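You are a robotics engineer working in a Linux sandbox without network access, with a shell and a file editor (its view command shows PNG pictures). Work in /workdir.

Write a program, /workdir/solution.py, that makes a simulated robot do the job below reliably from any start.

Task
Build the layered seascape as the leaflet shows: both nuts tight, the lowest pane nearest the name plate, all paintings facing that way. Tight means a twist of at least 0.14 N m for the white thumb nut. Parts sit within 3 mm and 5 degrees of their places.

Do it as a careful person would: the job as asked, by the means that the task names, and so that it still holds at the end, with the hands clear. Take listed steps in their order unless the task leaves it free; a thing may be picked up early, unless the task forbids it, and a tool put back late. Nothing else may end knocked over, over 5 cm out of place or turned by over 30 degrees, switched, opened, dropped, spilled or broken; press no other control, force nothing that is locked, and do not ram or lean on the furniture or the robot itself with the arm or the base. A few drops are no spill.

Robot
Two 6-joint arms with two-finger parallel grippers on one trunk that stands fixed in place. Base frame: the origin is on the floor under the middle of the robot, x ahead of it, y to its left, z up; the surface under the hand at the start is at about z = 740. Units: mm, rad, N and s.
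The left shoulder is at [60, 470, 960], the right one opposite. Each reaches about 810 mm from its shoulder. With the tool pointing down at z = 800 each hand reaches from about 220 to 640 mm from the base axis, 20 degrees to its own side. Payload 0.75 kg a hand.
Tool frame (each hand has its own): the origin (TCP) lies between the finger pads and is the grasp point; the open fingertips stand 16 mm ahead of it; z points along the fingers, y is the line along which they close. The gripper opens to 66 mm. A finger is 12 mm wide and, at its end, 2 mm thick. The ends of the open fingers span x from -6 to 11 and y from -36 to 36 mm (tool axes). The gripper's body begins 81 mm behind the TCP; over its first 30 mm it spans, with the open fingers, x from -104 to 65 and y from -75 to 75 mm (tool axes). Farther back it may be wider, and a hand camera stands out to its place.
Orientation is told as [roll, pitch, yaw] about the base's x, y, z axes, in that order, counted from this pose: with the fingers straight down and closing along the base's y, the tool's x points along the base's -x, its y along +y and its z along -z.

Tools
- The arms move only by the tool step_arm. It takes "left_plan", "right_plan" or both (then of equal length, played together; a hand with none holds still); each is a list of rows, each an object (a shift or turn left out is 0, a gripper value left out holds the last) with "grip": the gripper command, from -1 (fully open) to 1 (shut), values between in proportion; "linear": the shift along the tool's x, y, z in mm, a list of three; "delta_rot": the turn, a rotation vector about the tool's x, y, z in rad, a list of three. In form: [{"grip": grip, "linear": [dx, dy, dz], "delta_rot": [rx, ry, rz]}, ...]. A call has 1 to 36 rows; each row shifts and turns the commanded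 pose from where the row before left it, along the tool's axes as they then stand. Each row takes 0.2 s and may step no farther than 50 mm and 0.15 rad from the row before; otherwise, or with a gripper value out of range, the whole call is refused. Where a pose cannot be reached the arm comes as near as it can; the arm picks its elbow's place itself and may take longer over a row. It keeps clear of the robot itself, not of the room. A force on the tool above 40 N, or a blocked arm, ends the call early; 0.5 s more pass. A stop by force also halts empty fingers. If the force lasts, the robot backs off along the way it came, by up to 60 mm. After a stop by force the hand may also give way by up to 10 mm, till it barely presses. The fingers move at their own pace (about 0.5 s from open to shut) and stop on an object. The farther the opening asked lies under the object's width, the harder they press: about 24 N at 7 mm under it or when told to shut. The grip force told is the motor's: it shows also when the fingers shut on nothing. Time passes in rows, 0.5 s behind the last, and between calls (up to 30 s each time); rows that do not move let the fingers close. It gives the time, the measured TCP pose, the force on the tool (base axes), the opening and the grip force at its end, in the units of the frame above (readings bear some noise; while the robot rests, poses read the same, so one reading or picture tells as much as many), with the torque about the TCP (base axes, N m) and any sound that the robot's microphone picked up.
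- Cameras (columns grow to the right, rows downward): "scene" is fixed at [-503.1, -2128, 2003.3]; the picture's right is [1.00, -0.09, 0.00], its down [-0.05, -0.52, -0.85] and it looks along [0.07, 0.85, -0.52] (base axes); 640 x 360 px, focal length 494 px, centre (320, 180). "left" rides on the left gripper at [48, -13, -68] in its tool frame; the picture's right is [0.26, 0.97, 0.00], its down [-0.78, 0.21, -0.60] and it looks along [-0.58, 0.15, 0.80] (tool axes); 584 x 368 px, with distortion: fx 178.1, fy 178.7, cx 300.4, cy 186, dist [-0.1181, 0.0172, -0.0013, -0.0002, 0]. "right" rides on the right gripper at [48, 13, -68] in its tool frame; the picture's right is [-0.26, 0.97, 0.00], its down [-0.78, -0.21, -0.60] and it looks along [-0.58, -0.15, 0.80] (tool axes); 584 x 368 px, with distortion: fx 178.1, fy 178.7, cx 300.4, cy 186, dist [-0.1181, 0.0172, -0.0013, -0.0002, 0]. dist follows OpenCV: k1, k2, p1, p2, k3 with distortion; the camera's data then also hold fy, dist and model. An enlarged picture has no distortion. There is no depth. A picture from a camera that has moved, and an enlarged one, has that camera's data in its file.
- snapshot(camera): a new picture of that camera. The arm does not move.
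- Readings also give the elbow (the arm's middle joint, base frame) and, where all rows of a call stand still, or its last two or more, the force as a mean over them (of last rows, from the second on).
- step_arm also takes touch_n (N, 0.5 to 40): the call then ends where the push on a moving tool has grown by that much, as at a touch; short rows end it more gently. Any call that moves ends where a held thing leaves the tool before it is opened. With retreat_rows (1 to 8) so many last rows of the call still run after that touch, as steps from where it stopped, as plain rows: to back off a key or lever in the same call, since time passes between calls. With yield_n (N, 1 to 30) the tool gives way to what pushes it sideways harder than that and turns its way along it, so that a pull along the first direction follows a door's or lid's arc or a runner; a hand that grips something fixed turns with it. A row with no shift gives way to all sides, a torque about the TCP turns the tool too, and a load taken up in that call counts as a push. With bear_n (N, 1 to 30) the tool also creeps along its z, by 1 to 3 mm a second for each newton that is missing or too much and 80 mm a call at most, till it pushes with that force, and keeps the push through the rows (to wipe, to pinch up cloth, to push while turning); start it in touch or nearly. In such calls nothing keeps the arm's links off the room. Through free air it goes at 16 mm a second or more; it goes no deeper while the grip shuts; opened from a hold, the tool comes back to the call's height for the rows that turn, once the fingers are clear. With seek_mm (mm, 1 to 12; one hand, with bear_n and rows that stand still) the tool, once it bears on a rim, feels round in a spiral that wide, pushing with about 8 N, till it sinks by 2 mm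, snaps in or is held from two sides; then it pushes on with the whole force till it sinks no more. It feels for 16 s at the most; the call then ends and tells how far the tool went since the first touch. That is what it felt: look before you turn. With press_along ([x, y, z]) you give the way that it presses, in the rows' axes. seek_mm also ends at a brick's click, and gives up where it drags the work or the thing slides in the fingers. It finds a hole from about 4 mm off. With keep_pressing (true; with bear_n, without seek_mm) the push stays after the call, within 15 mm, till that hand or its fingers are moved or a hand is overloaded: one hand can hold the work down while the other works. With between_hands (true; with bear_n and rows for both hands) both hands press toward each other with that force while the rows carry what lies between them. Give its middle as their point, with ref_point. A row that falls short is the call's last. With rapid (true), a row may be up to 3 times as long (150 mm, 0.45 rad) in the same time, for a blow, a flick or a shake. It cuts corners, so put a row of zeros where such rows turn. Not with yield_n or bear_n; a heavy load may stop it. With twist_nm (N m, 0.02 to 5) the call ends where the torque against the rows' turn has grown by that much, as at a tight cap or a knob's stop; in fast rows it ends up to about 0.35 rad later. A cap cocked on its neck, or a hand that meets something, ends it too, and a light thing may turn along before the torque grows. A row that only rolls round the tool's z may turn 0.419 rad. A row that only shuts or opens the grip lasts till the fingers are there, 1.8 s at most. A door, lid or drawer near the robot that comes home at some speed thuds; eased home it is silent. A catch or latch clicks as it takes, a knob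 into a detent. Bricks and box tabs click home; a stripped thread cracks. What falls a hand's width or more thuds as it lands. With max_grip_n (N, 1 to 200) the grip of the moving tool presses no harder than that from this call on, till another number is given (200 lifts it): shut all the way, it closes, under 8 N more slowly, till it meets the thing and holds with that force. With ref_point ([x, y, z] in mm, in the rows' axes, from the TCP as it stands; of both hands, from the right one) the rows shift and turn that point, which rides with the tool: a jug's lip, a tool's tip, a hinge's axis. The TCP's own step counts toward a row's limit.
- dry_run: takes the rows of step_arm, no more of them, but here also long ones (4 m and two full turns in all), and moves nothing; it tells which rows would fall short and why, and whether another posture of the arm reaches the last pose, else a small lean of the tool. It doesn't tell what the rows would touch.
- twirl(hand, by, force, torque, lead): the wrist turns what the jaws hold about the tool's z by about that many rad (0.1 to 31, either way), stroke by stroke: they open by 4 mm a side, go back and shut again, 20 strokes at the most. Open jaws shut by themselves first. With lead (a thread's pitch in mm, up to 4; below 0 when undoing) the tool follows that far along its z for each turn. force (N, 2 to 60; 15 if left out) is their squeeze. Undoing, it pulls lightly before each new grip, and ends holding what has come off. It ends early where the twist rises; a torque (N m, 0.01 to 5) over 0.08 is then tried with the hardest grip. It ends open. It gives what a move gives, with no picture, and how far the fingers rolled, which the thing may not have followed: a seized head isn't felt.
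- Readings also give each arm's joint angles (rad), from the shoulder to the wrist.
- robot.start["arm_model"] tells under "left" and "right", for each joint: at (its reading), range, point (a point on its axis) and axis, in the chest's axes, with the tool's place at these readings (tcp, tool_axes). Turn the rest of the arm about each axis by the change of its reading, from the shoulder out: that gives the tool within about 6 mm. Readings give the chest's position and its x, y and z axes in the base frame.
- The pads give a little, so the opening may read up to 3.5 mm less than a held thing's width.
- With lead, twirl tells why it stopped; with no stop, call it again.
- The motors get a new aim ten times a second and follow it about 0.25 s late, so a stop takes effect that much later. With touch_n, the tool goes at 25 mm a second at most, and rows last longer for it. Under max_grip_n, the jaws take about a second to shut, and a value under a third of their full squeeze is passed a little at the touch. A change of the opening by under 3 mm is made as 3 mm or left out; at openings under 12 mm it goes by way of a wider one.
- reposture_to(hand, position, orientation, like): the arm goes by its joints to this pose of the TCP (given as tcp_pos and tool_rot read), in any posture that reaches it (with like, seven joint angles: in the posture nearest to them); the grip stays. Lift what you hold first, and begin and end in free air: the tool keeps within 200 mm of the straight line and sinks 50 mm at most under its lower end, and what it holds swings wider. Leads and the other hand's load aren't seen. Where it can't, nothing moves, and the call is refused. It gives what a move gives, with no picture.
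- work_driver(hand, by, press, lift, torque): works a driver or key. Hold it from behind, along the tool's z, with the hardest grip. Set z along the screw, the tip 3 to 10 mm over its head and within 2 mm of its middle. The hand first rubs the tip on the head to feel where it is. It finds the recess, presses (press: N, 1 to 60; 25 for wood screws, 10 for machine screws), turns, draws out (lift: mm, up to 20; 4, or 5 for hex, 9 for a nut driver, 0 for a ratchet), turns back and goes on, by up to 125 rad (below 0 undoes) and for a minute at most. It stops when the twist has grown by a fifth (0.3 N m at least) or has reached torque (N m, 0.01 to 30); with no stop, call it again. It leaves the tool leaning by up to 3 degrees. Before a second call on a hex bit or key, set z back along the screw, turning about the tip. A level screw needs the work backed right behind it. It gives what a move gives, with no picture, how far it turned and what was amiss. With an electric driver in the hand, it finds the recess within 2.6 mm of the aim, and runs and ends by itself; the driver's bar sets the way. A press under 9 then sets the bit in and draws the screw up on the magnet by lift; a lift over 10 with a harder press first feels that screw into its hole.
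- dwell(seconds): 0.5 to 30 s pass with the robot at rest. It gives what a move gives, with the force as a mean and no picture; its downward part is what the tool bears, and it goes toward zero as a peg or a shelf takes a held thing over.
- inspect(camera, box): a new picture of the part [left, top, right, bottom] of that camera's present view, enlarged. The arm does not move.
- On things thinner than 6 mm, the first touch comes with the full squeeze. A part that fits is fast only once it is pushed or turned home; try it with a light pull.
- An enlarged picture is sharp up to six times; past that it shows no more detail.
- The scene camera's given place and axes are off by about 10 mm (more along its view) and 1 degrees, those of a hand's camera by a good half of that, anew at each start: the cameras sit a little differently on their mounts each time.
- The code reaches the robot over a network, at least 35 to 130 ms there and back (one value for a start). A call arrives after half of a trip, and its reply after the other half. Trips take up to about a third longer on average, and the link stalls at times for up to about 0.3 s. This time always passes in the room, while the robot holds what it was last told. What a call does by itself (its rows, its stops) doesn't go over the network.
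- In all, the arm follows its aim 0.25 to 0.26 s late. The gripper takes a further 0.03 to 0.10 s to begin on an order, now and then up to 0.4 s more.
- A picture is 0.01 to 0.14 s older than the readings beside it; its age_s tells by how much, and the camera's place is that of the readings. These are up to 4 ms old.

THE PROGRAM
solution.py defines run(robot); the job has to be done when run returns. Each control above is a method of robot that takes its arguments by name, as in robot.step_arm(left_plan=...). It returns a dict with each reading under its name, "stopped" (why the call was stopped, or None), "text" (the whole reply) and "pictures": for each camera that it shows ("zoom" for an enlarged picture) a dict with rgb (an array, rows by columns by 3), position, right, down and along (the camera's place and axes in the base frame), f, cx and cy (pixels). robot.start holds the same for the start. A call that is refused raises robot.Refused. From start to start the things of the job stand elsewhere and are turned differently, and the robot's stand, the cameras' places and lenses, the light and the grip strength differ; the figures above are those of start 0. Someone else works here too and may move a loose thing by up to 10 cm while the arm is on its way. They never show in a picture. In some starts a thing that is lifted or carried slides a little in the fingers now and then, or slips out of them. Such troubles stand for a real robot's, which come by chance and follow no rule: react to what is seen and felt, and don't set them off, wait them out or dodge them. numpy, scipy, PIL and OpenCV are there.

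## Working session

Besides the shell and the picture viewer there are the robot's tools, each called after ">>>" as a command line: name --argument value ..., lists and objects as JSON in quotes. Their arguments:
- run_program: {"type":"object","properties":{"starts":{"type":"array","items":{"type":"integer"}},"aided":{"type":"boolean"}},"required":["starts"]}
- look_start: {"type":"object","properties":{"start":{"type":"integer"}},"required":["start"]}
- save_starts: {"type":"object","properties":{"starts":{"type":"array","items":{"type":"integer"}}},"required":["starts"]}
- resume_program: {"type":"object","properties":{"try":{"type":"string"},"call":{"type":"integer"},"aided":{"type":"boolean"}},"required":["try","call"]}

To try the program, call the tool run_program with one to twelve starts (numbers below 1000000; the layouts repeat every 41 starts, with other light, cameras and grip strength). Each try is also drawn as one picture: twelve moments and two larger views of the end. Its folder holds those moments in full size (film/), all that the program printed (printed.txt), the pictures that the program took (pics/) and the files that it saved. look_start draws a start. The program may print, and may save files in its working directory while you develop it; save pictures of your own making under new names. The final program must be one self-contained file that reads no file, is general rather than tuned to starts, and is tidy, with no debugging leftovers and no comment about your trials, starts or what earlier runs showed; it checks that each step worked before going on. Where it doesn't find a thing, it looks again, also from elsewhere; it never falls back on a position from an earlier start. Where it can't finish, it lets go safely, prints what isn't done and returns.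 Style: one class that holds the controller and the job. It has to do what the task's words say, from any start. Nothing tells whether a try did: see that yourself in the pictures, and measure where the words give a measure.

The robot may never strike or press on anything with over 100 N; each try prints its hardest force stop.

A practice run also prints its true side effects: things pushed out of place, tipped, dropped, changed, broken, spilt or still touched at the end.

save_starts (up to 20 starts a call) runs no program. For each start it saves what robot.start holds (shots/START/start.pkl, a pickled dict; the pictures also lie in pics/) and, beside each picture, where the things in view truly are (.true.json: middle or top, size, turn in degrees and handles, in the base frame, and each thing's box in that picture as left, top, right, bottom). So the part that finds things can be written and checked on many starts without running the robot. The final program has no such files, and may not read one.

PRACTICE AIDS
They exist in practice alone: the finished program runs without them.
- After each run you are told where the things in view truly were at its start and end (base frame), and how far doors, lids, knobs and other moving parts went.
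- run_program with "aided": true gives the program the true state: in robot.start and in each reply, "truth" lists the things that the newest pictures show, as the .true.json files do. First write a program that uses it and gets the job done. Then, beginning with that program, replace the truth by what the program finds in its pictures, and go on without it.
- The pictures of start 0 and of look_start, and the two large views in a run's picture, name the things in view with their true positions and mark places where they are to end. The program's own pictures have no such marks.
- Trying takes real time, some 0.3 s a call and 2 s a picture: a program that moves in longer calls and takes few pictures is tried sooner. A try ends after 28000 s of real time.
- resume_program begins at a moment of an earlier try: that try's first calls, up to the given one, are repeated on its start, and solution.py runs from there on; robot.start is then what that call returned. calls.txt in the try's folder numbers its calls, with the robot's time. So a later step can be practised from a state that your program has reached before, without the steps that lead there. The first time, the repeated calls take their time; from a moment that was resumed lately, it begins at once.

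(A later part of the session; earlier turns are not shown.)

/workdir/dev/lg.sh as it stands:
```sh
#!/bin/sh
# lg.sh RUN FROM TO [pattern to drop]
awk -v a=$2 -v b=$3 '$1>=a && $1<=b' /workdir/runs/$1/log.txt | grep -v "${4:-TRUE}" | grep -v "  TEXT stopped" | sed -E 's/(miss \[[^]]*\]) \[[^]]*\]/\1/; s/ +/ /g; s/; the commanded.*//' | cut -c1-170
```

```bash
cd /workdir && dev/lg.sh 026_start199 33 46 | grep -v "see board\|see base"; echo; dev/lg.sh 026_start203 135 192 | grep -v glide
```

```text
34 travel right True [ 300. -330. 1000.] miss [ 0.6 0.2 -1.2]
34 MATCH base
34 MATCH -> True
34 SEARCH light bar
34 EXAMINE light bar
35 travel left True [363.01 47.73 892.9 ] miss [ 0.81 -1.09 0.56]
36 MATCH light bar
36 see light bar True 0.95/168/1.6 moved (-1.2,-1.3,2.4|0.0,0.1,-1.9) pose (376.4,7.4,750.1|0.0,-0.0,118.1)
36 MATCH -> True
36 EXAMINE -> True
36 SEARCH -> None
36 SEARCH rail
36 EXAMINE rail
37 travel left True [535.51 197.94 898.39] miss [-0.02 0.07 0.86]
38 MATCH rail
38 see rail True 0.77/324/0.4 moved (-1.8,-1.0,-0.3|0.0,-0.0,0.0) pose (545.7,156.1,750.0|0.0,-0.0,0.0)
38 MATCH -> True
38 EXAMINE -> True
38 SEARCH -> None
38 SEARCH rail
38 EXAMINE rail
39 travel right True [ 460.25 -227.31 897.77] miss [-0.49 0.72 0.32]
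40 MATCH rail
40 see rail True 0.82/125/2.2 moved (9.0,1.4,-0.9|-0.1,0.1,10.2) pose (471.4,-179.1,776.1|-125.3,-129.3,-0.0)
40 MATCH -> True
40 EXAMINE -> True
40 SEARCH -> None
40 SEARCH nut
40 EXAMINE nut
41 travel left True [353.01 163.99 860.61] miss [-0.7 -0.48 -0.24]
42 MATCH nut
42 see nut True 0.85/62/0.7 moved (1.3,-0.6,-0.9|0.1,0.0,-0.0) pose (366.6,124.1,750.0|0.0,0.0,0.0)
42 MATCH -> True
42 EXAMINE -> True
42 SEARCH -> None
42 SEARCH nut
42 EXAMINE nut
43 travel right True [ 533.32 -247.61 861.74] miss [ 0.89 -0.12 0.55]
44 MATCH nut
44 see nut True 0.84/56/0.5 moved (3.6,-0.7,0.3|0.0,-0.0,0.3) pose (555.9,-218.2,750.0|-0.0,0.0,0.3)
44 MATCH -> True
44 EXAMINE -> True
44 SEARCH -> None
44 FIND_NAME_PLATE
45 travel right True [ 300. -330. 1000.] miss [0.11 0.04 0.13]
46 travel left True [399.02 29.65 853.17] miss [0.23 0.13 0.24]

136 see base True 0.81/248/0.8 0.81/248/0.7 0.81/248/0.4 moved (0.2,0.1,0.4|-0.0,-0.0,-0.0) pose (530.6,19.2,749.9|0.0,-0.0,-0.2)
136 see rail True 0.80/263/1.2 0.80/263/0.5 0.80/263/0.2 moved (0.3,-0.0,0.0|0.0,-0.0,-0.0) pose (8.0,0.0,28.2|178.2,0.1,25.1)
141 ENTERED left
142 see base True 0.79/337/1.0 0.79/337/0.9 0.80/337/0.8 moved (-0.1,0.0,0.1|-0.1,-0.0,-0.1) pose (530.5,19.3,749.9|0.0,-0.0,-0.3)
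142 see rail True 0.74/262/1.3 0.74/262/0.6 0.74/263/0.3 moved (-0.0,-0.0,0.2|0.0,0.0,-0.0) pose (8.0,0.0,28.0|178.2,0.2,25.1)
142 ENTERED -> True
142 INSERT -> True
142 RELEASE left rail base
143 grip left 49.5 -> 49.8 0.0
144 RELEASE -> None
144 REVIEW left rail
145 see base True 0.81/289/0.4 0.81/288/0.4 0.81/288/0.3 moved (-0.0,-0.1,0.0|-0.0,-0.0,-0.0) pose (530.4,19.3,749.9|0.0,-0.0,-0.3)
145 see rail True 0.73/242/1.1 0.73/242/0.5 0.73/242/0.2 moved (-0.4,0.3,0.0|-0.0,-0.0,-0.0) pose (-0.3,65.8,22.0|-0.0,-0.0,-0.0)
145 REVIEW -> None
145 MOUNT -> None
145 MARK rails t 263.7
145 STAGE nut
145 PLAN nut False
145 MAKE_WAY nut
145 PLAN nut ('left', 0, 16.5, 36.7, '(-3.8,3.8,27.3|-18.8,7.8,133.9)')
145 PLAN nut ('left', 0, 16.5, 36.7, '(-3.8,3.8,27.3|-18.8,7.8,133.9)')
145 PLAN nut ('left', 0, 15.3, 28.7, '(-5.6,-1.5,22.5|7.3,-55.7,13.8)')
145 PLAN nut ('left', 0, 16.5, 36.7, '(-3.8,3.8,27.3|-18.8,7.8,133.9)')
145 PLAN nut ('left', 0, 6.1, 36.7, '(1.3,-0.8,28.5|0.0,0.0,-30.0)')
145 PLAN nut ('left', 0, 16.5, 36.7, '(-3.8,3.8,27.3|-18.8,7.8,133.9)')
145 PLAN nut ('left', 0, 16.5, 36.7, '(-3.8,3.8,27.3|-18.8,7.8,133.9)')
145 PLAN lighthouse pane ('left', 0, -0.0, 37.0, '(4.2,0.0,93.5|0.0,8.0,0.0)')
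145 TAKE_HOLD lighthouse pane
145 LOCATE lighthouse pane
146 travel left True [488.81 251.25 939.82] miss [ 1.76 0.62 -2.14]
147 see board True 0.79/178/2.3 0.80/179/1.8 0.81/179/1.0 moved (1.5,0.0,-0.3|0.0,-0.2,0.0) pose (599.0,18.9,750.0|-0.0,0.1,-0.2)
147 see lighthouse pane True 0.76/98/0.5 0.77/98/0.5 0.77/97/0.3 moved (-0.4,0.3,-0.1|0.1,0.0,0.0) pose (-44.8,275.3,-0.0|0.1,-0.0,-90.0)
147 LOCATE -> None
149 travel left True [555.37 290.21 878.53] miss [-1.06 -0.8 -0.08]
150 see board True 0.80/231/1.0 moved (0.6,-0.3,0.0|-0.0,-0.1,0.0) pose (599.1,18.8,750.0|-0.0,0.1,-0.2)
154 grip left 0 -> 4.5 32.6
154 TAKE_HOLD -> True
155 RELEASE left lighthouse pane board
156 grip left 9 -> 8.7 0.0
157 grip left 21.0 -> 20.7 0.0
158 RELEASE -> None
158 LOCATE lighthouse pane
159 travel left True [521.76 376.31 963.24] miss [ 0.58 -0.59 0.26]
160 see board True 0.78/108/0.7 0.79/102/1.2 0.81/96/0.9 moved (0.1,0.6,-0.4|0.1,-0.0,-0.1) pose (599.1,18.9,750.0|-0.0,0.1,-0.3)
160 see lighthouse pane True 0.80/109/1.9 0.81/109/1.3 0.81/109/0.4 moved (1.9,0.5,-0.2|3.7,-0.0,0.1) pose (-44.6,343.2,-0.0|2.9,-2.9,-89.9)
160 LOCATE -> None
160 MAKE_WAY -> True
160 PLAN nut False
160 MAKE_WAY nut
160 PLAN nut ('left', 0, 11.1, 36.7, '(1.4,-0.4,24.0|0.0,0.0,-15.0)')
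160 PLAN nut ('left', 0, 11.1, 36.7, '(1.3,-0.8,24.0|0.0,0.0,-30.0)')
160 PLAN nut ('left', 0, 7.9, 36.7, '(1.4,-0.4,28.5|0.0,0.0,-15.0)')
160 PLAN nut ('left', 0, 14.5, 36.7, '(1.1,-1.1,24.0|0.0,0.0,-45.0)')
160 PLAN nut ('left', 0, 5.1, 36.7, '(1.3,-0.8,28.5|0.0,0.0,-30.0)')
160 PLAN nut ('left', 0, 11.1, 36.7, '(1.4,-0.4,24.0|0.0,0.0,-15.0)')
160 PLAN nut ('left', 0, 11.1, 36.7, '(1.4,-0.4,24.0|0.0,0.0,-15.0)')
160 PLAN lighthouse pane ('left', 0, -0.0, 37.0, '(-4.2,0.0,93.5|-12.6,0.0,179.6)')
160 TAKE_HOLD lighthouse pane
160 LOCATE lighthouse pane
161 travel left True [519.15 374.64 963.15] miss [ 1.23 -0.99 3.71]
162 see board True 0.77/108/0.5 0.79/107/1.4 0.81/96/0.8 moved (-0.2,0.2,-0.3|0.0,0.0,-0.0) pose (599.1,18.9,750.0|-0.0,0.1,-0.3)
162 see lighthouse pane True 0.81/108/0.4 0.81/107/0.3 0.81/107/0.2 moved (0.1,-0.0,-0.2|0.0,-0.0,0.0) pose (-44.6,343.1,-0.1|3.0,-3.0,-89.8)
162 LOCATE -> None
164 travel left True [555.8 366.5 878.35] miss [ 0.06 0.06 -0.17]
165 see board True 0.85/236/2.2 moved (1.7,-0.6,-0.3|-0.2,0.1,0.3) pose (599.2,18.8,749.9|-0.0,0.1,-0.3)
169 grip left 0 -> 4.2 33.3
169 TAKE_HOLD -> True
170 RELEASE left lighthouse pane board
171 grip left 9 -> 8.7 0.0
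172 grip left 21.0 -> 20.7 0.0
173 RELEASE -> None
173 LOCATE lighthouse pane
174 travel left True [522.23 376.3 963.09] miss [ 0.07 -0.49 -1.25]
175 see board True 0.79/109/1.2 0.80/109/1.3 0.81/97/0.8 moved (1.0,-0.6,0.4|-0.1,-0.0,0.1) pose (599.3,18.7,749.9|-0.0,0.1,-0.3)
175 see lighthouse pane True 0.80/109/1.9 0.80/109/1.1 0.81/110/0.4 moved (-0.7,0.4,-0.1|4.1,-0.0,0.1) pose (-44.6,345.7,-0.0|3.2,-3.3,-89.9)
175 LOCATE -> None
175 MAKE_WAY -> True
175 PLAN nut False
175 MAKE_WAY nut
175 PLAN nut ('left', 0, 10.8, 36.7, '(1.3,-0.8,24.0|0.0,0.0,-30.0)')
175 PLAN nut ('left', 0, 10.8, 36.7, '(1.3,-0.8,24.0|0.0,0.0,-30.0)')
175 PLAN nut ('left', 0, 9.1, 36.7, '(1.4,-0.4,28.5|0.0,0.0,-15.0)')
175 PLAN nut ('left', 0, 14.8, 36.7, '(1.1,-1.1,24.0|0.0,0.0,-45.0)')
175 PLAN nut ('left', 0, 5.1, 36.7, '(1.3,-0.8,28.5|0.0,0.0,-30.0)')
175 PLAN nut ('left', 0, 10.8, 36.7, '(1.3,-0.8,24.0|0.0,0.0,-30.0)')
175 PLAN nut ('left', 0, 10.8, 36.7, '(1.3,-0.8,24.0|0.0,0.0,-30.0)')
175 PLAN lighthouse pane ('left', 0, -0.0, 37.0, '(-4.2,0.0,93.5|-12.6,0.0,179.6)')
175 TAKE_HOLD lighthouse pane
175 LOCATE lighthouse pane
176 travel left True [519.2 376.99 962.96] miss [ 1.06 -1.46 2.36]
177 see board True 0.80/108/0.8 0.81/108/1.0 0.81/97/0.7 moved (0.2,-0.1,-0.2|-0.0,0.0,0.0) pose (599.4,18.7,749.9|-0.1,0.1,-0.3)
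177 see lighthouse pane True 0.80/108/0.3 0.80/108/0.3 0.80/108/0.2 moved (-0.1,0.0,0.0|0.0,-0.0,0.0) pose (-44.6,345.8,0.0|3.2,-3.3,-89.9)
177 LOCATE -> None
179 travel left True [556.19 369.07 878.17] miss [-0.2 -0.52 -1.61]
180 see board True 0.86/238/1.8 moved (1.4,0.3,-0.7|-0.1,0.1,0.2) pose (599.5,18.7,749.9|-0.1,0.1,-0.3)
184 grip left 0 -> 4.5 32.6
184 TAKE_HOLD -> True
185 RELEASE left lighthouse pane board
186 grip left 9 -> 8.7 0.0
187 grip left 21.0 -> 20.7 0.0
188 RELEASE -> None
188 LOCATE lighthouse pane
189 travel left True [522.52 376.25 962.89] miss [-0.62 2.34 0.11]
190 see board True 0.80/109/0.9 0.80/108/1.0 0.81/96/0.8 moved (0.4,-0.3,-0.1|-0.1,0.0,0.1) pose (599.6,18.6,749.9|-0.1,0.1,-0.3)
190 see lighthouse pane True 0.80/109/1.7 0.80/110/1.0 0.80/110/0.3 moved (-0.7,0.4,-0.0|3.7,-0.0,0.1) pose (-44.6,345.7,-0.0|2.9,-2.9,-89.9)
190 LOCATE -> None
190 MAKE_WAY -> True
190 PLAN nut ('left', 0, 22.8, 36.7, '(1.5,0.0,20.0|0.0,0.0,0.0)')
190 MAKE_WAY nut
190 PLAN nut ('left', 0, 9.6, 36.7, '(1.3,-0.8,28.5|0.0,0.0,-30.0)')
190 PLAN nut ('left', 0, 9.6, 36.7, '(1.3,-0.8,28.5|0.0,0.0,-30.0)')
190 PLAN nut ('left', 0, 9.5, 36.7, '(1.4,-0.4,24.0|0.0,0.0,-15.0)')
190 PLAN nut ('left', 0, 14.2, 36.7, '(1.1,-1.1,24.0|0.0,0.0,-45.0)')
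190 PLAN nut ('left', 0, 5.1, 36.7, '(1.3,-0.8,28.5|0.0,0.0,-30.0)')
190 PLAN nut ('left', 0, 9.6, 36.7, '(1.3,-0.8,28.5|0.0,0.0,-30.0)')
190 PLAN nut ('left', 0, 9.6, 36.7, '(1.3,-0.8,28.5|0.0,0.0,-30.0)')
190 MAKE_WAY -> False
190 PLAN nut ('left', 93, 11.8, 36.7, '(1.3,-0.8,24.0|0.0,0.0,-30.0)')
190 PLAN nut ('left', 0, 0.0, 36.7, '(1.5,0.0,20.0|0.0,0.0,0.0)')
190 PICK nut
190 TAKE_HOLD nut
192 travel left True [525.55 302.36 808.97] miss [0.54 0.66 1.8 ]
```

View /workdir/runs/026_start199/ov040.jpg

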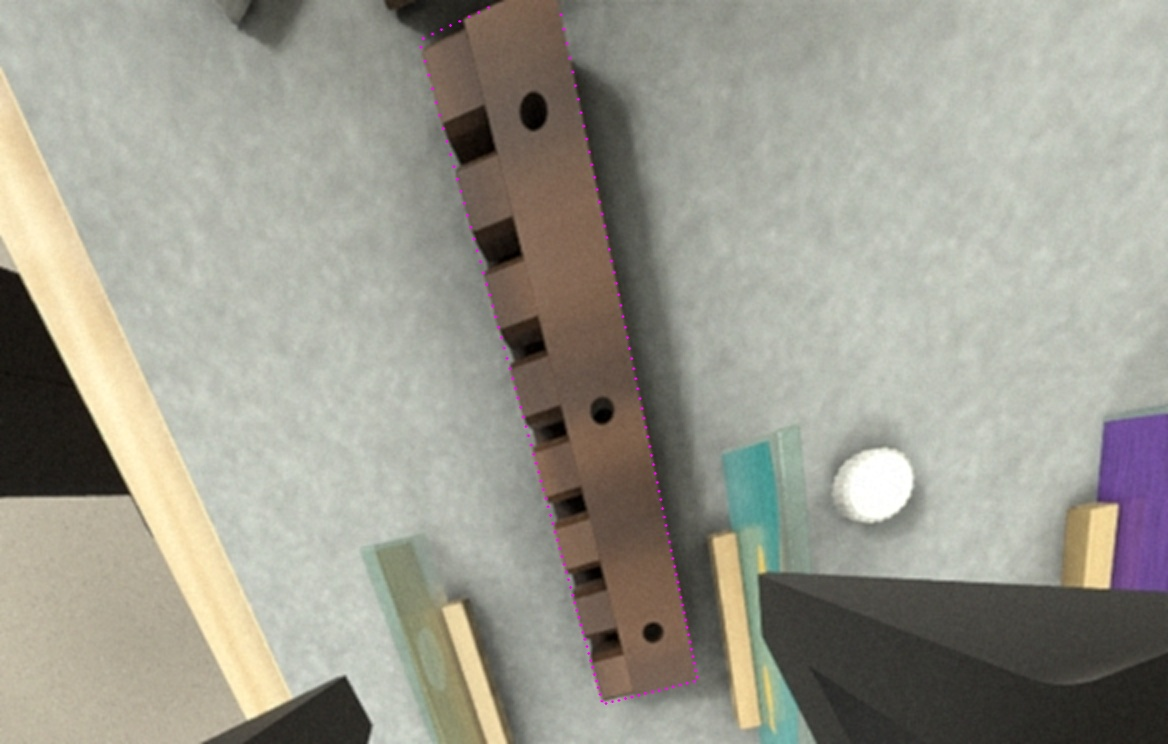

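```bash
cd /workdir && wc -l src/*.py && cat src/g_skill.py
```

```text
  177 src/a_geom.py
  401 src/b_shapes.py
  317 src/c_core.py
  223 src/d_motion.py
  168 src/e_find.py
  124 src/f_plan.py
  461 src/g_skill.py
    4 src/z_run.py
 1875 total

    # ------------------------------------------------------------ handling

    def unrest(self, thing):
        """Covariance of a move that the thing may have made unseen."""
        if isinstance(thing.carrier, str):
            return spread_about(move(-PINCH) @ thing.pose, SLIP)
        if thing.carrier is None:
            return resting(thing.pose, 1.5, 0.015)
        return (IN_HOLDER if thing.carrier is self.board else IN_SEAT) + LEANING * (thing.kind == "pane")

    def check(self, view, thing):
        return self.see(view, thing, self.unrest(thing))

    def holding(self, hand, thing):
        return thing.width - 4.2 < self.opening(hand) < thing.width + 3

    def take_hold(self, thing, plan):
        """Shuts the fingers on the thing in the planned grasp; false if it isn't where it was or the grasp fails.

        A pane shows only edge on to the hand that takes it, so it is looked at beforehand.
        """
        hand, planned = plan.hand, self.stance(thing)
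        if thing.kind == "pane":
            self.locate(thing)
        if norm((self.stance(thing) - planned)[:3, 3]) > 8:
            return False
        over = move(HOVER * Z) @ self.stance(thing) @ plan.grasp
        self.make_room(hand, over)
        self.sync(hand)
        if not self.travel(hand, over, grip=grip_for(plan.opening)):
            return False
        view = self.photograph(hand)
        self.see_fingers(view)
        if thing.carrier is not None:
            self.see(view, thing.carrier)
        if thing.kind != "pane" and not self.check(view, thing):
            self.locate(thing)
            return False
        if norm((self.stance(thing) - planned)[:3, 3]) > 8:
            return False
        goal = self.stance(thing) @ plan.grasp
        self.glide(hand, [move(HOVER * Z) @ goal, move(21 * Z) @ goal], pace=0.5)
        if self.glide(hand, [move(9 * Z) @ goal], pace=0.4) and self.lower(hand, goal):
            self.grip(hand, 0)
            if self.holding(hand, thing):
                return True
        self.arms[hand].failed.append(goal)
        self.let_go(hand, thing)
        self.locate(thing)
        return False

    def let_go(self, hand, thing):
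        """Opens the fingers and lifts them off the thing. A pane first comes to rest between them."""
        self.arms[hand].held = None
        if thing.kind == "pane" and self.holding(hand, thing):
            self.grip(hand, thing.width + 4)
        self.grip(hand, thing.width + SPREAD)
        self.glide(hand, [within_reach(hand, move(HOVER * Z) @ self.tool(hand))], pace=0.6)

    def pick(self, thing, plan):
        """Takes the thing up; false if it isn't where it was."""
        hand = plan.hand
        if not self.take_hold(thing, plan):
            return False
        M = self.stance(thing)
        found = twist(inv(self.tool(hand)) @ M @ plan.grasp) * [0, 1, 0, 1, 0, 1]
        thing.origin, thing.grasp = (thing.carrier, inv(self.frame(thing.carrier)) @ M), plan.grasp
        self.put(thing, hand, untwist(found) @ inv(plan.grasp), 0)
        self.doubt(thing, 0.25 * self.unrest(thing))
        self.arms[hand].held = thing
        self.glide(hand, [move(HOVER * Z) @ self.tool(hand)], pace=0.4)
        return True

    def release(self, hand, thing, carrier, M):
        """Lets go of the thing, which is at M in this carrier's frame."""
        self.let_go(hand, thing)
        self.put(thing, carrier, M, 0)
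        self.doubt(thing, self.unrest(thing))

    def recover(self, hand, thing, seat=None):
        """Finds a thing that has slipped out of the fingers, first in its holder or seat if it was over that."""
        M = self.frame(thing)
        places = [(None, flat(*M[:2, 3], yaw_of(M))), thing.origin] + ([] if seat is None else [(self.base, seat)])
        near = [place for place in places if norm((self.frame(place[0]) @ place[1] - M)[:2, 3]) < 15]
        self.release(hand, thing, *near[-1])
        self.locate(thing)

    def set_down(self, hand, carrier, M):
        """Stands the held thing at M in this carrier's frame."""
        def tool(height):
            return move(height * Z) @ self.frame(carrier) @ M @ inv(thing.pose)
        thing = self.arms[hand].held
        self.make_room(hand, tool(0))
        self.travel(hand, tool(26))
        view = self.photograph(hand)
        if carrier is not None:
            self.see(view, carrier)
        self.check(view, thing)
        self.glide(hand, [tool(14)], pace=0.4)
        if not self.lower(hand, tool(-0.5)):
            self.lower(hand, tool(-0.5), (1, 4))
        self.release(hand, thing, carrier, M)
        if thing.kind == "pane" or not self.check(self.photograph(hand), thing):
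            self.locate(thing)

    def tool_for(self, thing, M):
        """The tool's pose that brings the held thing to M in the base's frame."""
        return self.frame(self.base) @ M @ inv(thing.pose)

    def post_watcher(self, hand):
        """Sets the other hand where it sees the face of the held pane, which this hand sees only edge on."""
        pane = self.arms[hand].held
        toward = self.base.pose[:3, :3] @ (1, 0.7 * SIDE[hand], -0.8)
        swept = np.vstack([self.around(OTHER[hand]) + self.base.pose[:3, :3] @ (-12, y, 0) for y in (-60, 0, 60)])
        found = self.lookout(carry(self.frame(pane), 1.4 * pane.shape.middle), 220, toward, swept)
        if found is not None:
            self.travel(*found, grip=-1)

    def watch(self, hand, thing, motion):
        """Looks at the base and at the thing over it or in it; tells of each whether it is there."""
        views = [self.photograph(hand)]
        if thing.kind == "pane":
            points = np.vstack([carry(self.frame(part), part.shape.corners) for part in (thing, self.base)])
            views.insert(0, self.photograph(OTHER[hand], points))
        return self.see_in(views, self.base, self.unrest(self.base)), self.see_in(views, thing, motion)

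    def astray(self, thing, M, upright=False):
        """How far the thing's corners are, or once upright would be, from their places at M in the base's frame."""
        corners, here = thing.shape.corners, self.stance(thing) if upright else self.frame(thing)
        return carry(inv(self.frame(self.base) @ M) @ here, corners) - corners

    def approach(self, hand, M):
        """Brings the held thing to M, just over the base, with the base in sight."""
        thing = self.arms[hand].held
        for _ in range(3):
            over = self.tool_for(thing, move(16 * Z) @ M)
            arriving = norm((over - self.tool(hand))[:2, 3]) > 45
            if arriving:
                self.make_room(hand, over)
            self.travel(hand, over)
            if arriving and thing.kind == "pane":
                self.post_watcher(hand)
            if self.watch(hand, thing, self.unrest(thing))[0]:
                break
            self.locate(self.base)
        self.glide(hand, [self.tool_for(thing, move(7 * Z) @ M)], pace=0.4)
        self.watch(hand, thing, self.unrest(thing))
        self.glide(hand, [self.tool_for(thing, M)], pace=0.4)

    def easiest_way(self, hand, seat):
        """The way in that suits the arm; if the thing has turned in the fingers, the one that turns it back."""
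        thing = self.arms[hand].held
        ways = seat @ ways_in(thing)
        tools = self.tool_for(thing, ways[:, 0])
        turned = norm(twist(inv(self.frame(self.base) @ seat @ thing.grasp) @ tools)[:, :3], axis=1)
        return ways[np.argmin(np.minimum(self.effort(hand, tools), 50) + stretch(hand, tools) / 100
                              + 2 * tools[:, 2, 2] + 12 * turned)]

    def insert(self, hand, seat):
        """Takes the held thing into its seat. Where it stands on something instead, tries a little aside.

        What holds fast as it is lifted for the next try is in.
        """
        thing = self.arms[hand].held
        for number, radius in enumerate((0, 0, 0, 1.5, 1.5, 1.5, 2.5, 2.5, 2.5)):
            aside = move(radius * carry(spin(Z, 2.4 * number), X))
            way = aside @ self.easiest_way(hand, seat)
            self.approach(hand, way[0])
            for step, row in zip(way[1:], thing.way[1:]):
                goal = self.tool_for(thing, step)
                if not (self.lower(hand, goal, row[5:]) or self.lower(hand, goal, (3, 4))):
                    break
            if self.entered(hand, seat):
                return True
            here = self.tool(hand)
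            lifted = move((self.tool_for(thing, move(8 * Z) @ way[0]) - here)[2, 3] * Z) @ here
            self.glide(hand, [lifted], pace=0.4, free=False)
            if (lifted - self.tool(hand))[2, 3] > 6:
                self.glide(hand, [here], pace=0.4, free=False)
                return True
        return False

    def entered(self, hand, seat):
        """Looks whether the held thing is well down in its seat."""
        thing = self.arms[hand].held
        self.watch(hand, thing, self.unrest(thing))
        return self.astray(thing, seat)[:, 2].max() < thing.short and (thing.kind != "nut" or self.start_thread(hand))

    def start_thread(self, hand):
        """Gives the held nut its first turn; true if the stud then holds it against a push from the side."""
        self.roll(hand, STROKE)
        turned, base = self.tool(hand), self.frame(self.base)
        self.glide(hand, [move(-2 * Z) @ turned @ move(9 * Y)], pace=0.4, free=False)
        self.check(self.photograph(hand), self.base)
        gone = inv(self.frame(self.base)) @ self.tool(hand) - inv(base) @ turned
        self.glide(hand, [turned], pace=0.4, free=False)
        return norm(gone[:2, 3]) < 4.5

    def review(self, hand, thing):
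        """Looks at a thing just left in the base."""
        if not all(self.watch(hand, thing, self.unrest(thing) if thing.kind == "pane" else ASKEW)):
            self.locate(thing)

    def sits(self, thing, seat, above=0, upright=False):
        """Whether the thing is in this seat, or at most so far above it."""
        astray = self.astray(thing, seat, upright)
        astray[:, 2] -= np.clip(astray[:, 2].mean(), 0, above)
        return thing.carrier is self.base and norm(astray.mean(0)) < 2.2 + above / 3 and abs(astray).max() < 4 + above / 3

    def straighten(self, pane, seat):
        """Stands a pane upright that leans in its notches; the fingertips stay above the pane before it."""
        plan = self.plan(pane, skip=self.panes)
        if plan.cost < np.inf:
            plan.grasp = move(11 * Z) @ plan.grasp
            if self.take_hold(pane, plan):
                self.release(plan.hand, pane, self.base, seat)
                self.locate(pane)

    def straddle(self, hand, nut):
        """Centres the open fingers round a nut on its stud, wound back for a stroke."""
        def goal(height=0):
            M = self.frame(self.base) @ move(nut.pose[:3, 3] + (20 + height) * Z)
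            return M @ self.wound_back(hand, M @ DOWN) @ DOWN @ move(-2.5 * X)
        for _ in range(4):
            if norm((self.tool(hand) - goal())[:3, 3]) > 25:
                self.make_room(hand, goal())
                self.travel(hand, goal(HOVER), grip=grip_for(nut.width + 11))
            view = self.photograph(hand)
            self.see_fingers(view)
            if not self.check(view, self.base):
                self.let_go(hand, nut)
                self.locate(self.base)
                continue
            if norm((self.tool(hand) - goal())[:3, 3]) < 2.4:
                return
            self.glide(hand, [move((goal(14) - self.tool(hand))[2, 3] * Z) @ self.tool(hand), goal(14)], pace=0.5)
            self.glide(hand, [goal(6)], pace=0.4)
            self.lower(hand, goal())

    def screw(self, nut, seat):
        """Runs the started nut down its stud, stroke by stroke; true once it is tight on the rail."""
        at = self.frame(self.base) @ seat[None]
        hand = min(SIDE, key=lambda hand: (self.efforts(hand, nut, at) + upright_only(nut)).min())
        free = min(FREE_RUN - 2 * STROKE, 2 * pi * (self.astray(nut, seat)[:, 2].mean() + 1))
        self.put(nut, self.base, seat, 0)
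        tight, misses = False, 0
        for _ in range(10):
            self.straddle(hand, nut)
            quick = np.clip(free, 0, 2 * STROKE)
            self.roll(hand, quick - STROKE, 0)
            free -= quick
            misses = 0 if self.holding(hand, nut) else misses + 1
            tight = self.tighten(hand, nut, quick - STROKE)
            if tight or misses == 2:
                break
            self.roll(hand, -STROKE, nut.width + 11)
        self.release(hand, nut, self.base, seat)
        self.review(hand, nut)
        return tight and self.sits(nut, seat, 1)

    def tighten(self, hand, nut, roll):
        """Turns the nut on by small steps; true once it resists with well over the twist asked or the pads slip."""
        twists = [0] * 5
        while roll < STROKE - 0.01 and self.holding(hand, nut):
            roll += 0.08 if twists[-1] > 0.8 * NUT_TWIST else 0.2
            self.roll(hand, roll)
            twists.append(self.twist_felt(hand))
            if min(twists[-2:]) > 1.7 * NUT_TWIST or min(twists[-5:]) > 0.8 * NUT_TWIST < max(twists[-5:]) - 0.08:
                return True
        return False

    def drag(self, goal):
        """Slides the base to this place and then turns it there, holding it by the light bar."""
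        base = self.base
        for _ in range(8):
            shift = (goal - base.pose)[:3, 3] * [1, 1, 0]
            turn = np.clip(wrap(yaw_of(goal) - yaw_of(base.pose)), -2.4, 2.4)
            plan = self.plan(base, None, upright_only(base), (base, self.bar))
            sliding = norm(shift) > 14 or abs(turn) > 0.25 and plan.cost == np.inf
            if sliding:
                plan = self.plan(base, move([shift]) @ base.pose, 0, (base, self.bar))
            if plan.cost == np.inf or not sliding and abs(turn) <= 0.25:
                return
            hand = plan.hand
            if not sliding and abs(self.roll_at(hand, base.pose @ plan.grasp) - turn / 2) > pi / 2:
                plan.grasp = spin(Z, pi) @ plan.grasp
            if not self.take_hold(base, plan):
                continue
            start, tool = base.pose, self.tool(hand)
            if sliding:
                shares = 0.1, 1 + 10 / max(norm(shift), 10)
                self.glide(hand, [move(shift * share - 3 * Z) @ tool for share in shares], pace=0.3, free=False)
            else:
                self.roll(hand, self.roll_at(hand, tool) - turn - 0.25 * np.sign(turn), pace=0.25)
            M = self.tool(hand) @ inv(tool) @ start
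            base.pose = flat(*M[:2, 3], yaw_of(M))
            self.let_go(hand, base)
            view = self.photograph(hand)
            if not self.match(base, [view], [start, *line(start, base.pose, 9)], 3, 0.04):
                self.locate(base)
                view = self.photograph(hand)
            if not self.see(view, self.bar, ASKEW):
                self.locate(self.bar)
            self.mount(self.bar, BAR_SEATS)

    def make_way(self, thing):
        """Slides a pane outward in its holder, if that lets a hand get at the thing much better."""
        best = Record(cost=min(self.plan(thing).cost, 60) - 3, pane=None)
        for pane, (x, y) in zip(self.panes, HOLDERS):
            rest = pane.pose
            if pane.carrier is self.board and norm((self.frame(pane) - self.frame(thing))[:2, 3]) < 130:
                others = KDTree(self.obstacles(pane, self.board))
                for shift in (45, 70) if best.cost > 2 else ():
                    goal = pane.pose = flat(x, y + shift * np.sign(y), -pi / 2, 0)
                    cost = self.plan(thing).cost + shift / 30
                    if cost < best.cost and others.query(carry(self.frame(pane), pane.shape.cloud))[0].min() > 2:
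                        best = Record(cost=cost, pane=pane, goal=goal)
                    pane.pose = rest
        if best.pane is None:
            return False
        pane, goal = best.pane, best.goal
        plan = self.plan(pane, self.frame(self.board) @ goal[None])
        if plan.cost < np.inf and self.take_hold(pane, plan):
            shift = (self.frame(self.board) @ goal - self.frame(pane))[:3, 3]
            self.glide(plan.hand, [move(shift + Z) @ self.tool(plan.hand)], pace=0.2, free=False)
            self.release(plan.hand, pane, self.board, goal)
            self.locate(pane)
        return plan.cost < np.inf

    # ------------------------------------------------------------ the job

    def stage(self, thing, goals, extra=0, avoid=np.empty((0, 3))):
        """Moves the thing about the felt till one grasp takes it to one of the goals; gives that plan."""
        for _ in range(8):
            in_the_way = (norm((avoid - self.frame(thing)[:3, 3])[:, :2], axis=1) < 26).any()
            plan = Record(cost=np.inf) if in_the_way else self.plan(thing, goals, extra)
            if thing.carrier is not None or plan.cost < 7:
                break
            if self.make_way(thing):
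                continue
            relay = self.relay(thing, goals, extra, avoid)
            if plan.cost <= relay.cost + 3:
                break
            try:
                if self.pick(thing, relay):
                    self.set_down(relay.hand, None, relay.place)
            except LookupError:
                self.recover(relay.hand, thing)
        if plan.cost == np.inf:
            raise RuntimeError(f"no hand can take the {thing.name} to its place")
        return plan

    def mount(self, thing, seats):
        """Puts a part into one of these seats; takes it anew if it slips from the fingers or sits badly.

        A nut is only started on its stud.
        """
        is_nut = thing.kind == "nut"
        for attempt in range(10):
            if any(self.sits(thing, seat, 6 * is_nut) for seat in seats):
                return
            if thing.kind == "pane" and self.sits(thing, seats[0], upright=True):
                if attempt > 4:
                    return
                self.straighten(thing, seats[0])
                continue
            plan = self.stage(thing, self.frame(self.base) @ seats, upright_only(thing) if is_nut else 0)
            hand, seat = plan.hand, seats[plan.goal]
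            left_at = move(5.5 * is_nut * Z) @ seat
            try:
                if not self.pick(thing, plan):
                    continue
                if is_nut:
                    seat = seat @ self.wound_back(hand, self.tool_for(thing, seat))
                if self.insert(hand, seat):
                    self.release(hand, thing, self.base, left_at)
                    self.review(hand, thing)
                else:
                    self.set_down(hand, *thing.origin)
            except LookupError:
                self.recover(hand, thing, left_at)
        raise RuntimeError(f"the {thing.name} doesn't go into its place")

    def share_out(self, pair, seats):
        """Pairs two like parts with the two sides of the base, so that each has an easy way."""
        def cost(thing, side):
            here, goals = self.frame(thing), seats(side)
            return min(self.onward(thing, here[None], goals)[0], 10) + norm((goals[0] - here)[:2, 3]) / 50
        sides = min(((1, -1), (-1, 1)), key=lambda sides: sum(map(cost, pair, sides)))
        return list(zip(pair, sides))

    def find_all(self):
        for _ in range(3):
            views = self.survey()
            if self.find_base(views) and self.find_board(views):
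                break
        else:
            raise RuntimeError("the base and its board can't be found")
        for thing in [self.bar, *self.rails, *self.nuts]:
            self.search(thing, views)
        self.find_name_plate()

    def fit_rails(self):
        for rail, side in self.share_out(self.rails, lambda side: self.base.pose @ rail_seat(side)[None]):
            self.mount(rail, rail_seat(side)[None])
            self.base.shape, rail.pose = joined(self.base.shape, rail.shape, rail_seat(side)), None
            self.base.least_share = rail.least_share

    def bring_base_near(self):
        """Clears the nuts out of the base's way, each to its side, and slides the base to where the hands reach it."""
        way, poses = self.way_home(), []
        for start, goal in itertools.pairwise(way):
            moved = move((goal - start)[:3, 3]) @ start
            poses += [start, *line(start, moved), *line(moved, goal)]
        swept = carry(np.array(poses), cloud(box(-92, 92, -92, 92, 0, 0), 15)).reshape(-1, 3)
        for nut, side in self.share_out(self.nuts, lambda side: way[-1] @ nut_seats(side)):
            self.stage(nut, way[-1] @ nut_seats(side), upright_only(nut), swept)
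        for goal in way[1:]:
            self.drag(goal)

    def fit_nuts(self):
        for nut, side in self.share_out(self.nuts, lambda side: self.base.pose @ nut_seats(side)):
            seats = nut_seats(side)
            for _ in range(4):
                self.mount(nut, seats)
                if self.screw(nut, min(seats, key=lambda seat: norm(seat - nut.pose))):
                    break
            else:
                raise RuntimeError("a nut doesn't get tight")

    def give_up(self):
        """Stands what is held back where it came from."""
        for hand, arm in self.arms.items():
            thing = arm.held
            if thing is not None:
                    self.set_down(hand, *thing.origin)
                arm.held = None
            self.grip(hand, 66)

    def build(self):
        """The steps of the leaflet, in their order."""
        steps = [("finding the parts", self.find_all),
                 ("the light bar", functools.partial(self.mount, self.bar, BAR_SEATS)),
                 ("the rails", self.fit_rails),
                 ("bringing the base within reach", self.bring_base_near),
                 ("the nuts", self.fit_nuts)]
        steps += [("the " + pane.name, functools.partial(self.mount, pane, pane_seat(number)[None]))
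                  for number, pane in enumerate(self.panes)]
        for number, (_, step) in enumerate(steps):
            try:
                step()
            except Exception as trouble:
                print(f"Stopped: {trouble}. Not done: {', '.join(name for name, _ in steps[number:])}.")
                self.give_up()
                break
        else:
            print("The seascape is built.")
        for hand in SIDE:
            self.withdraw(hand)
```

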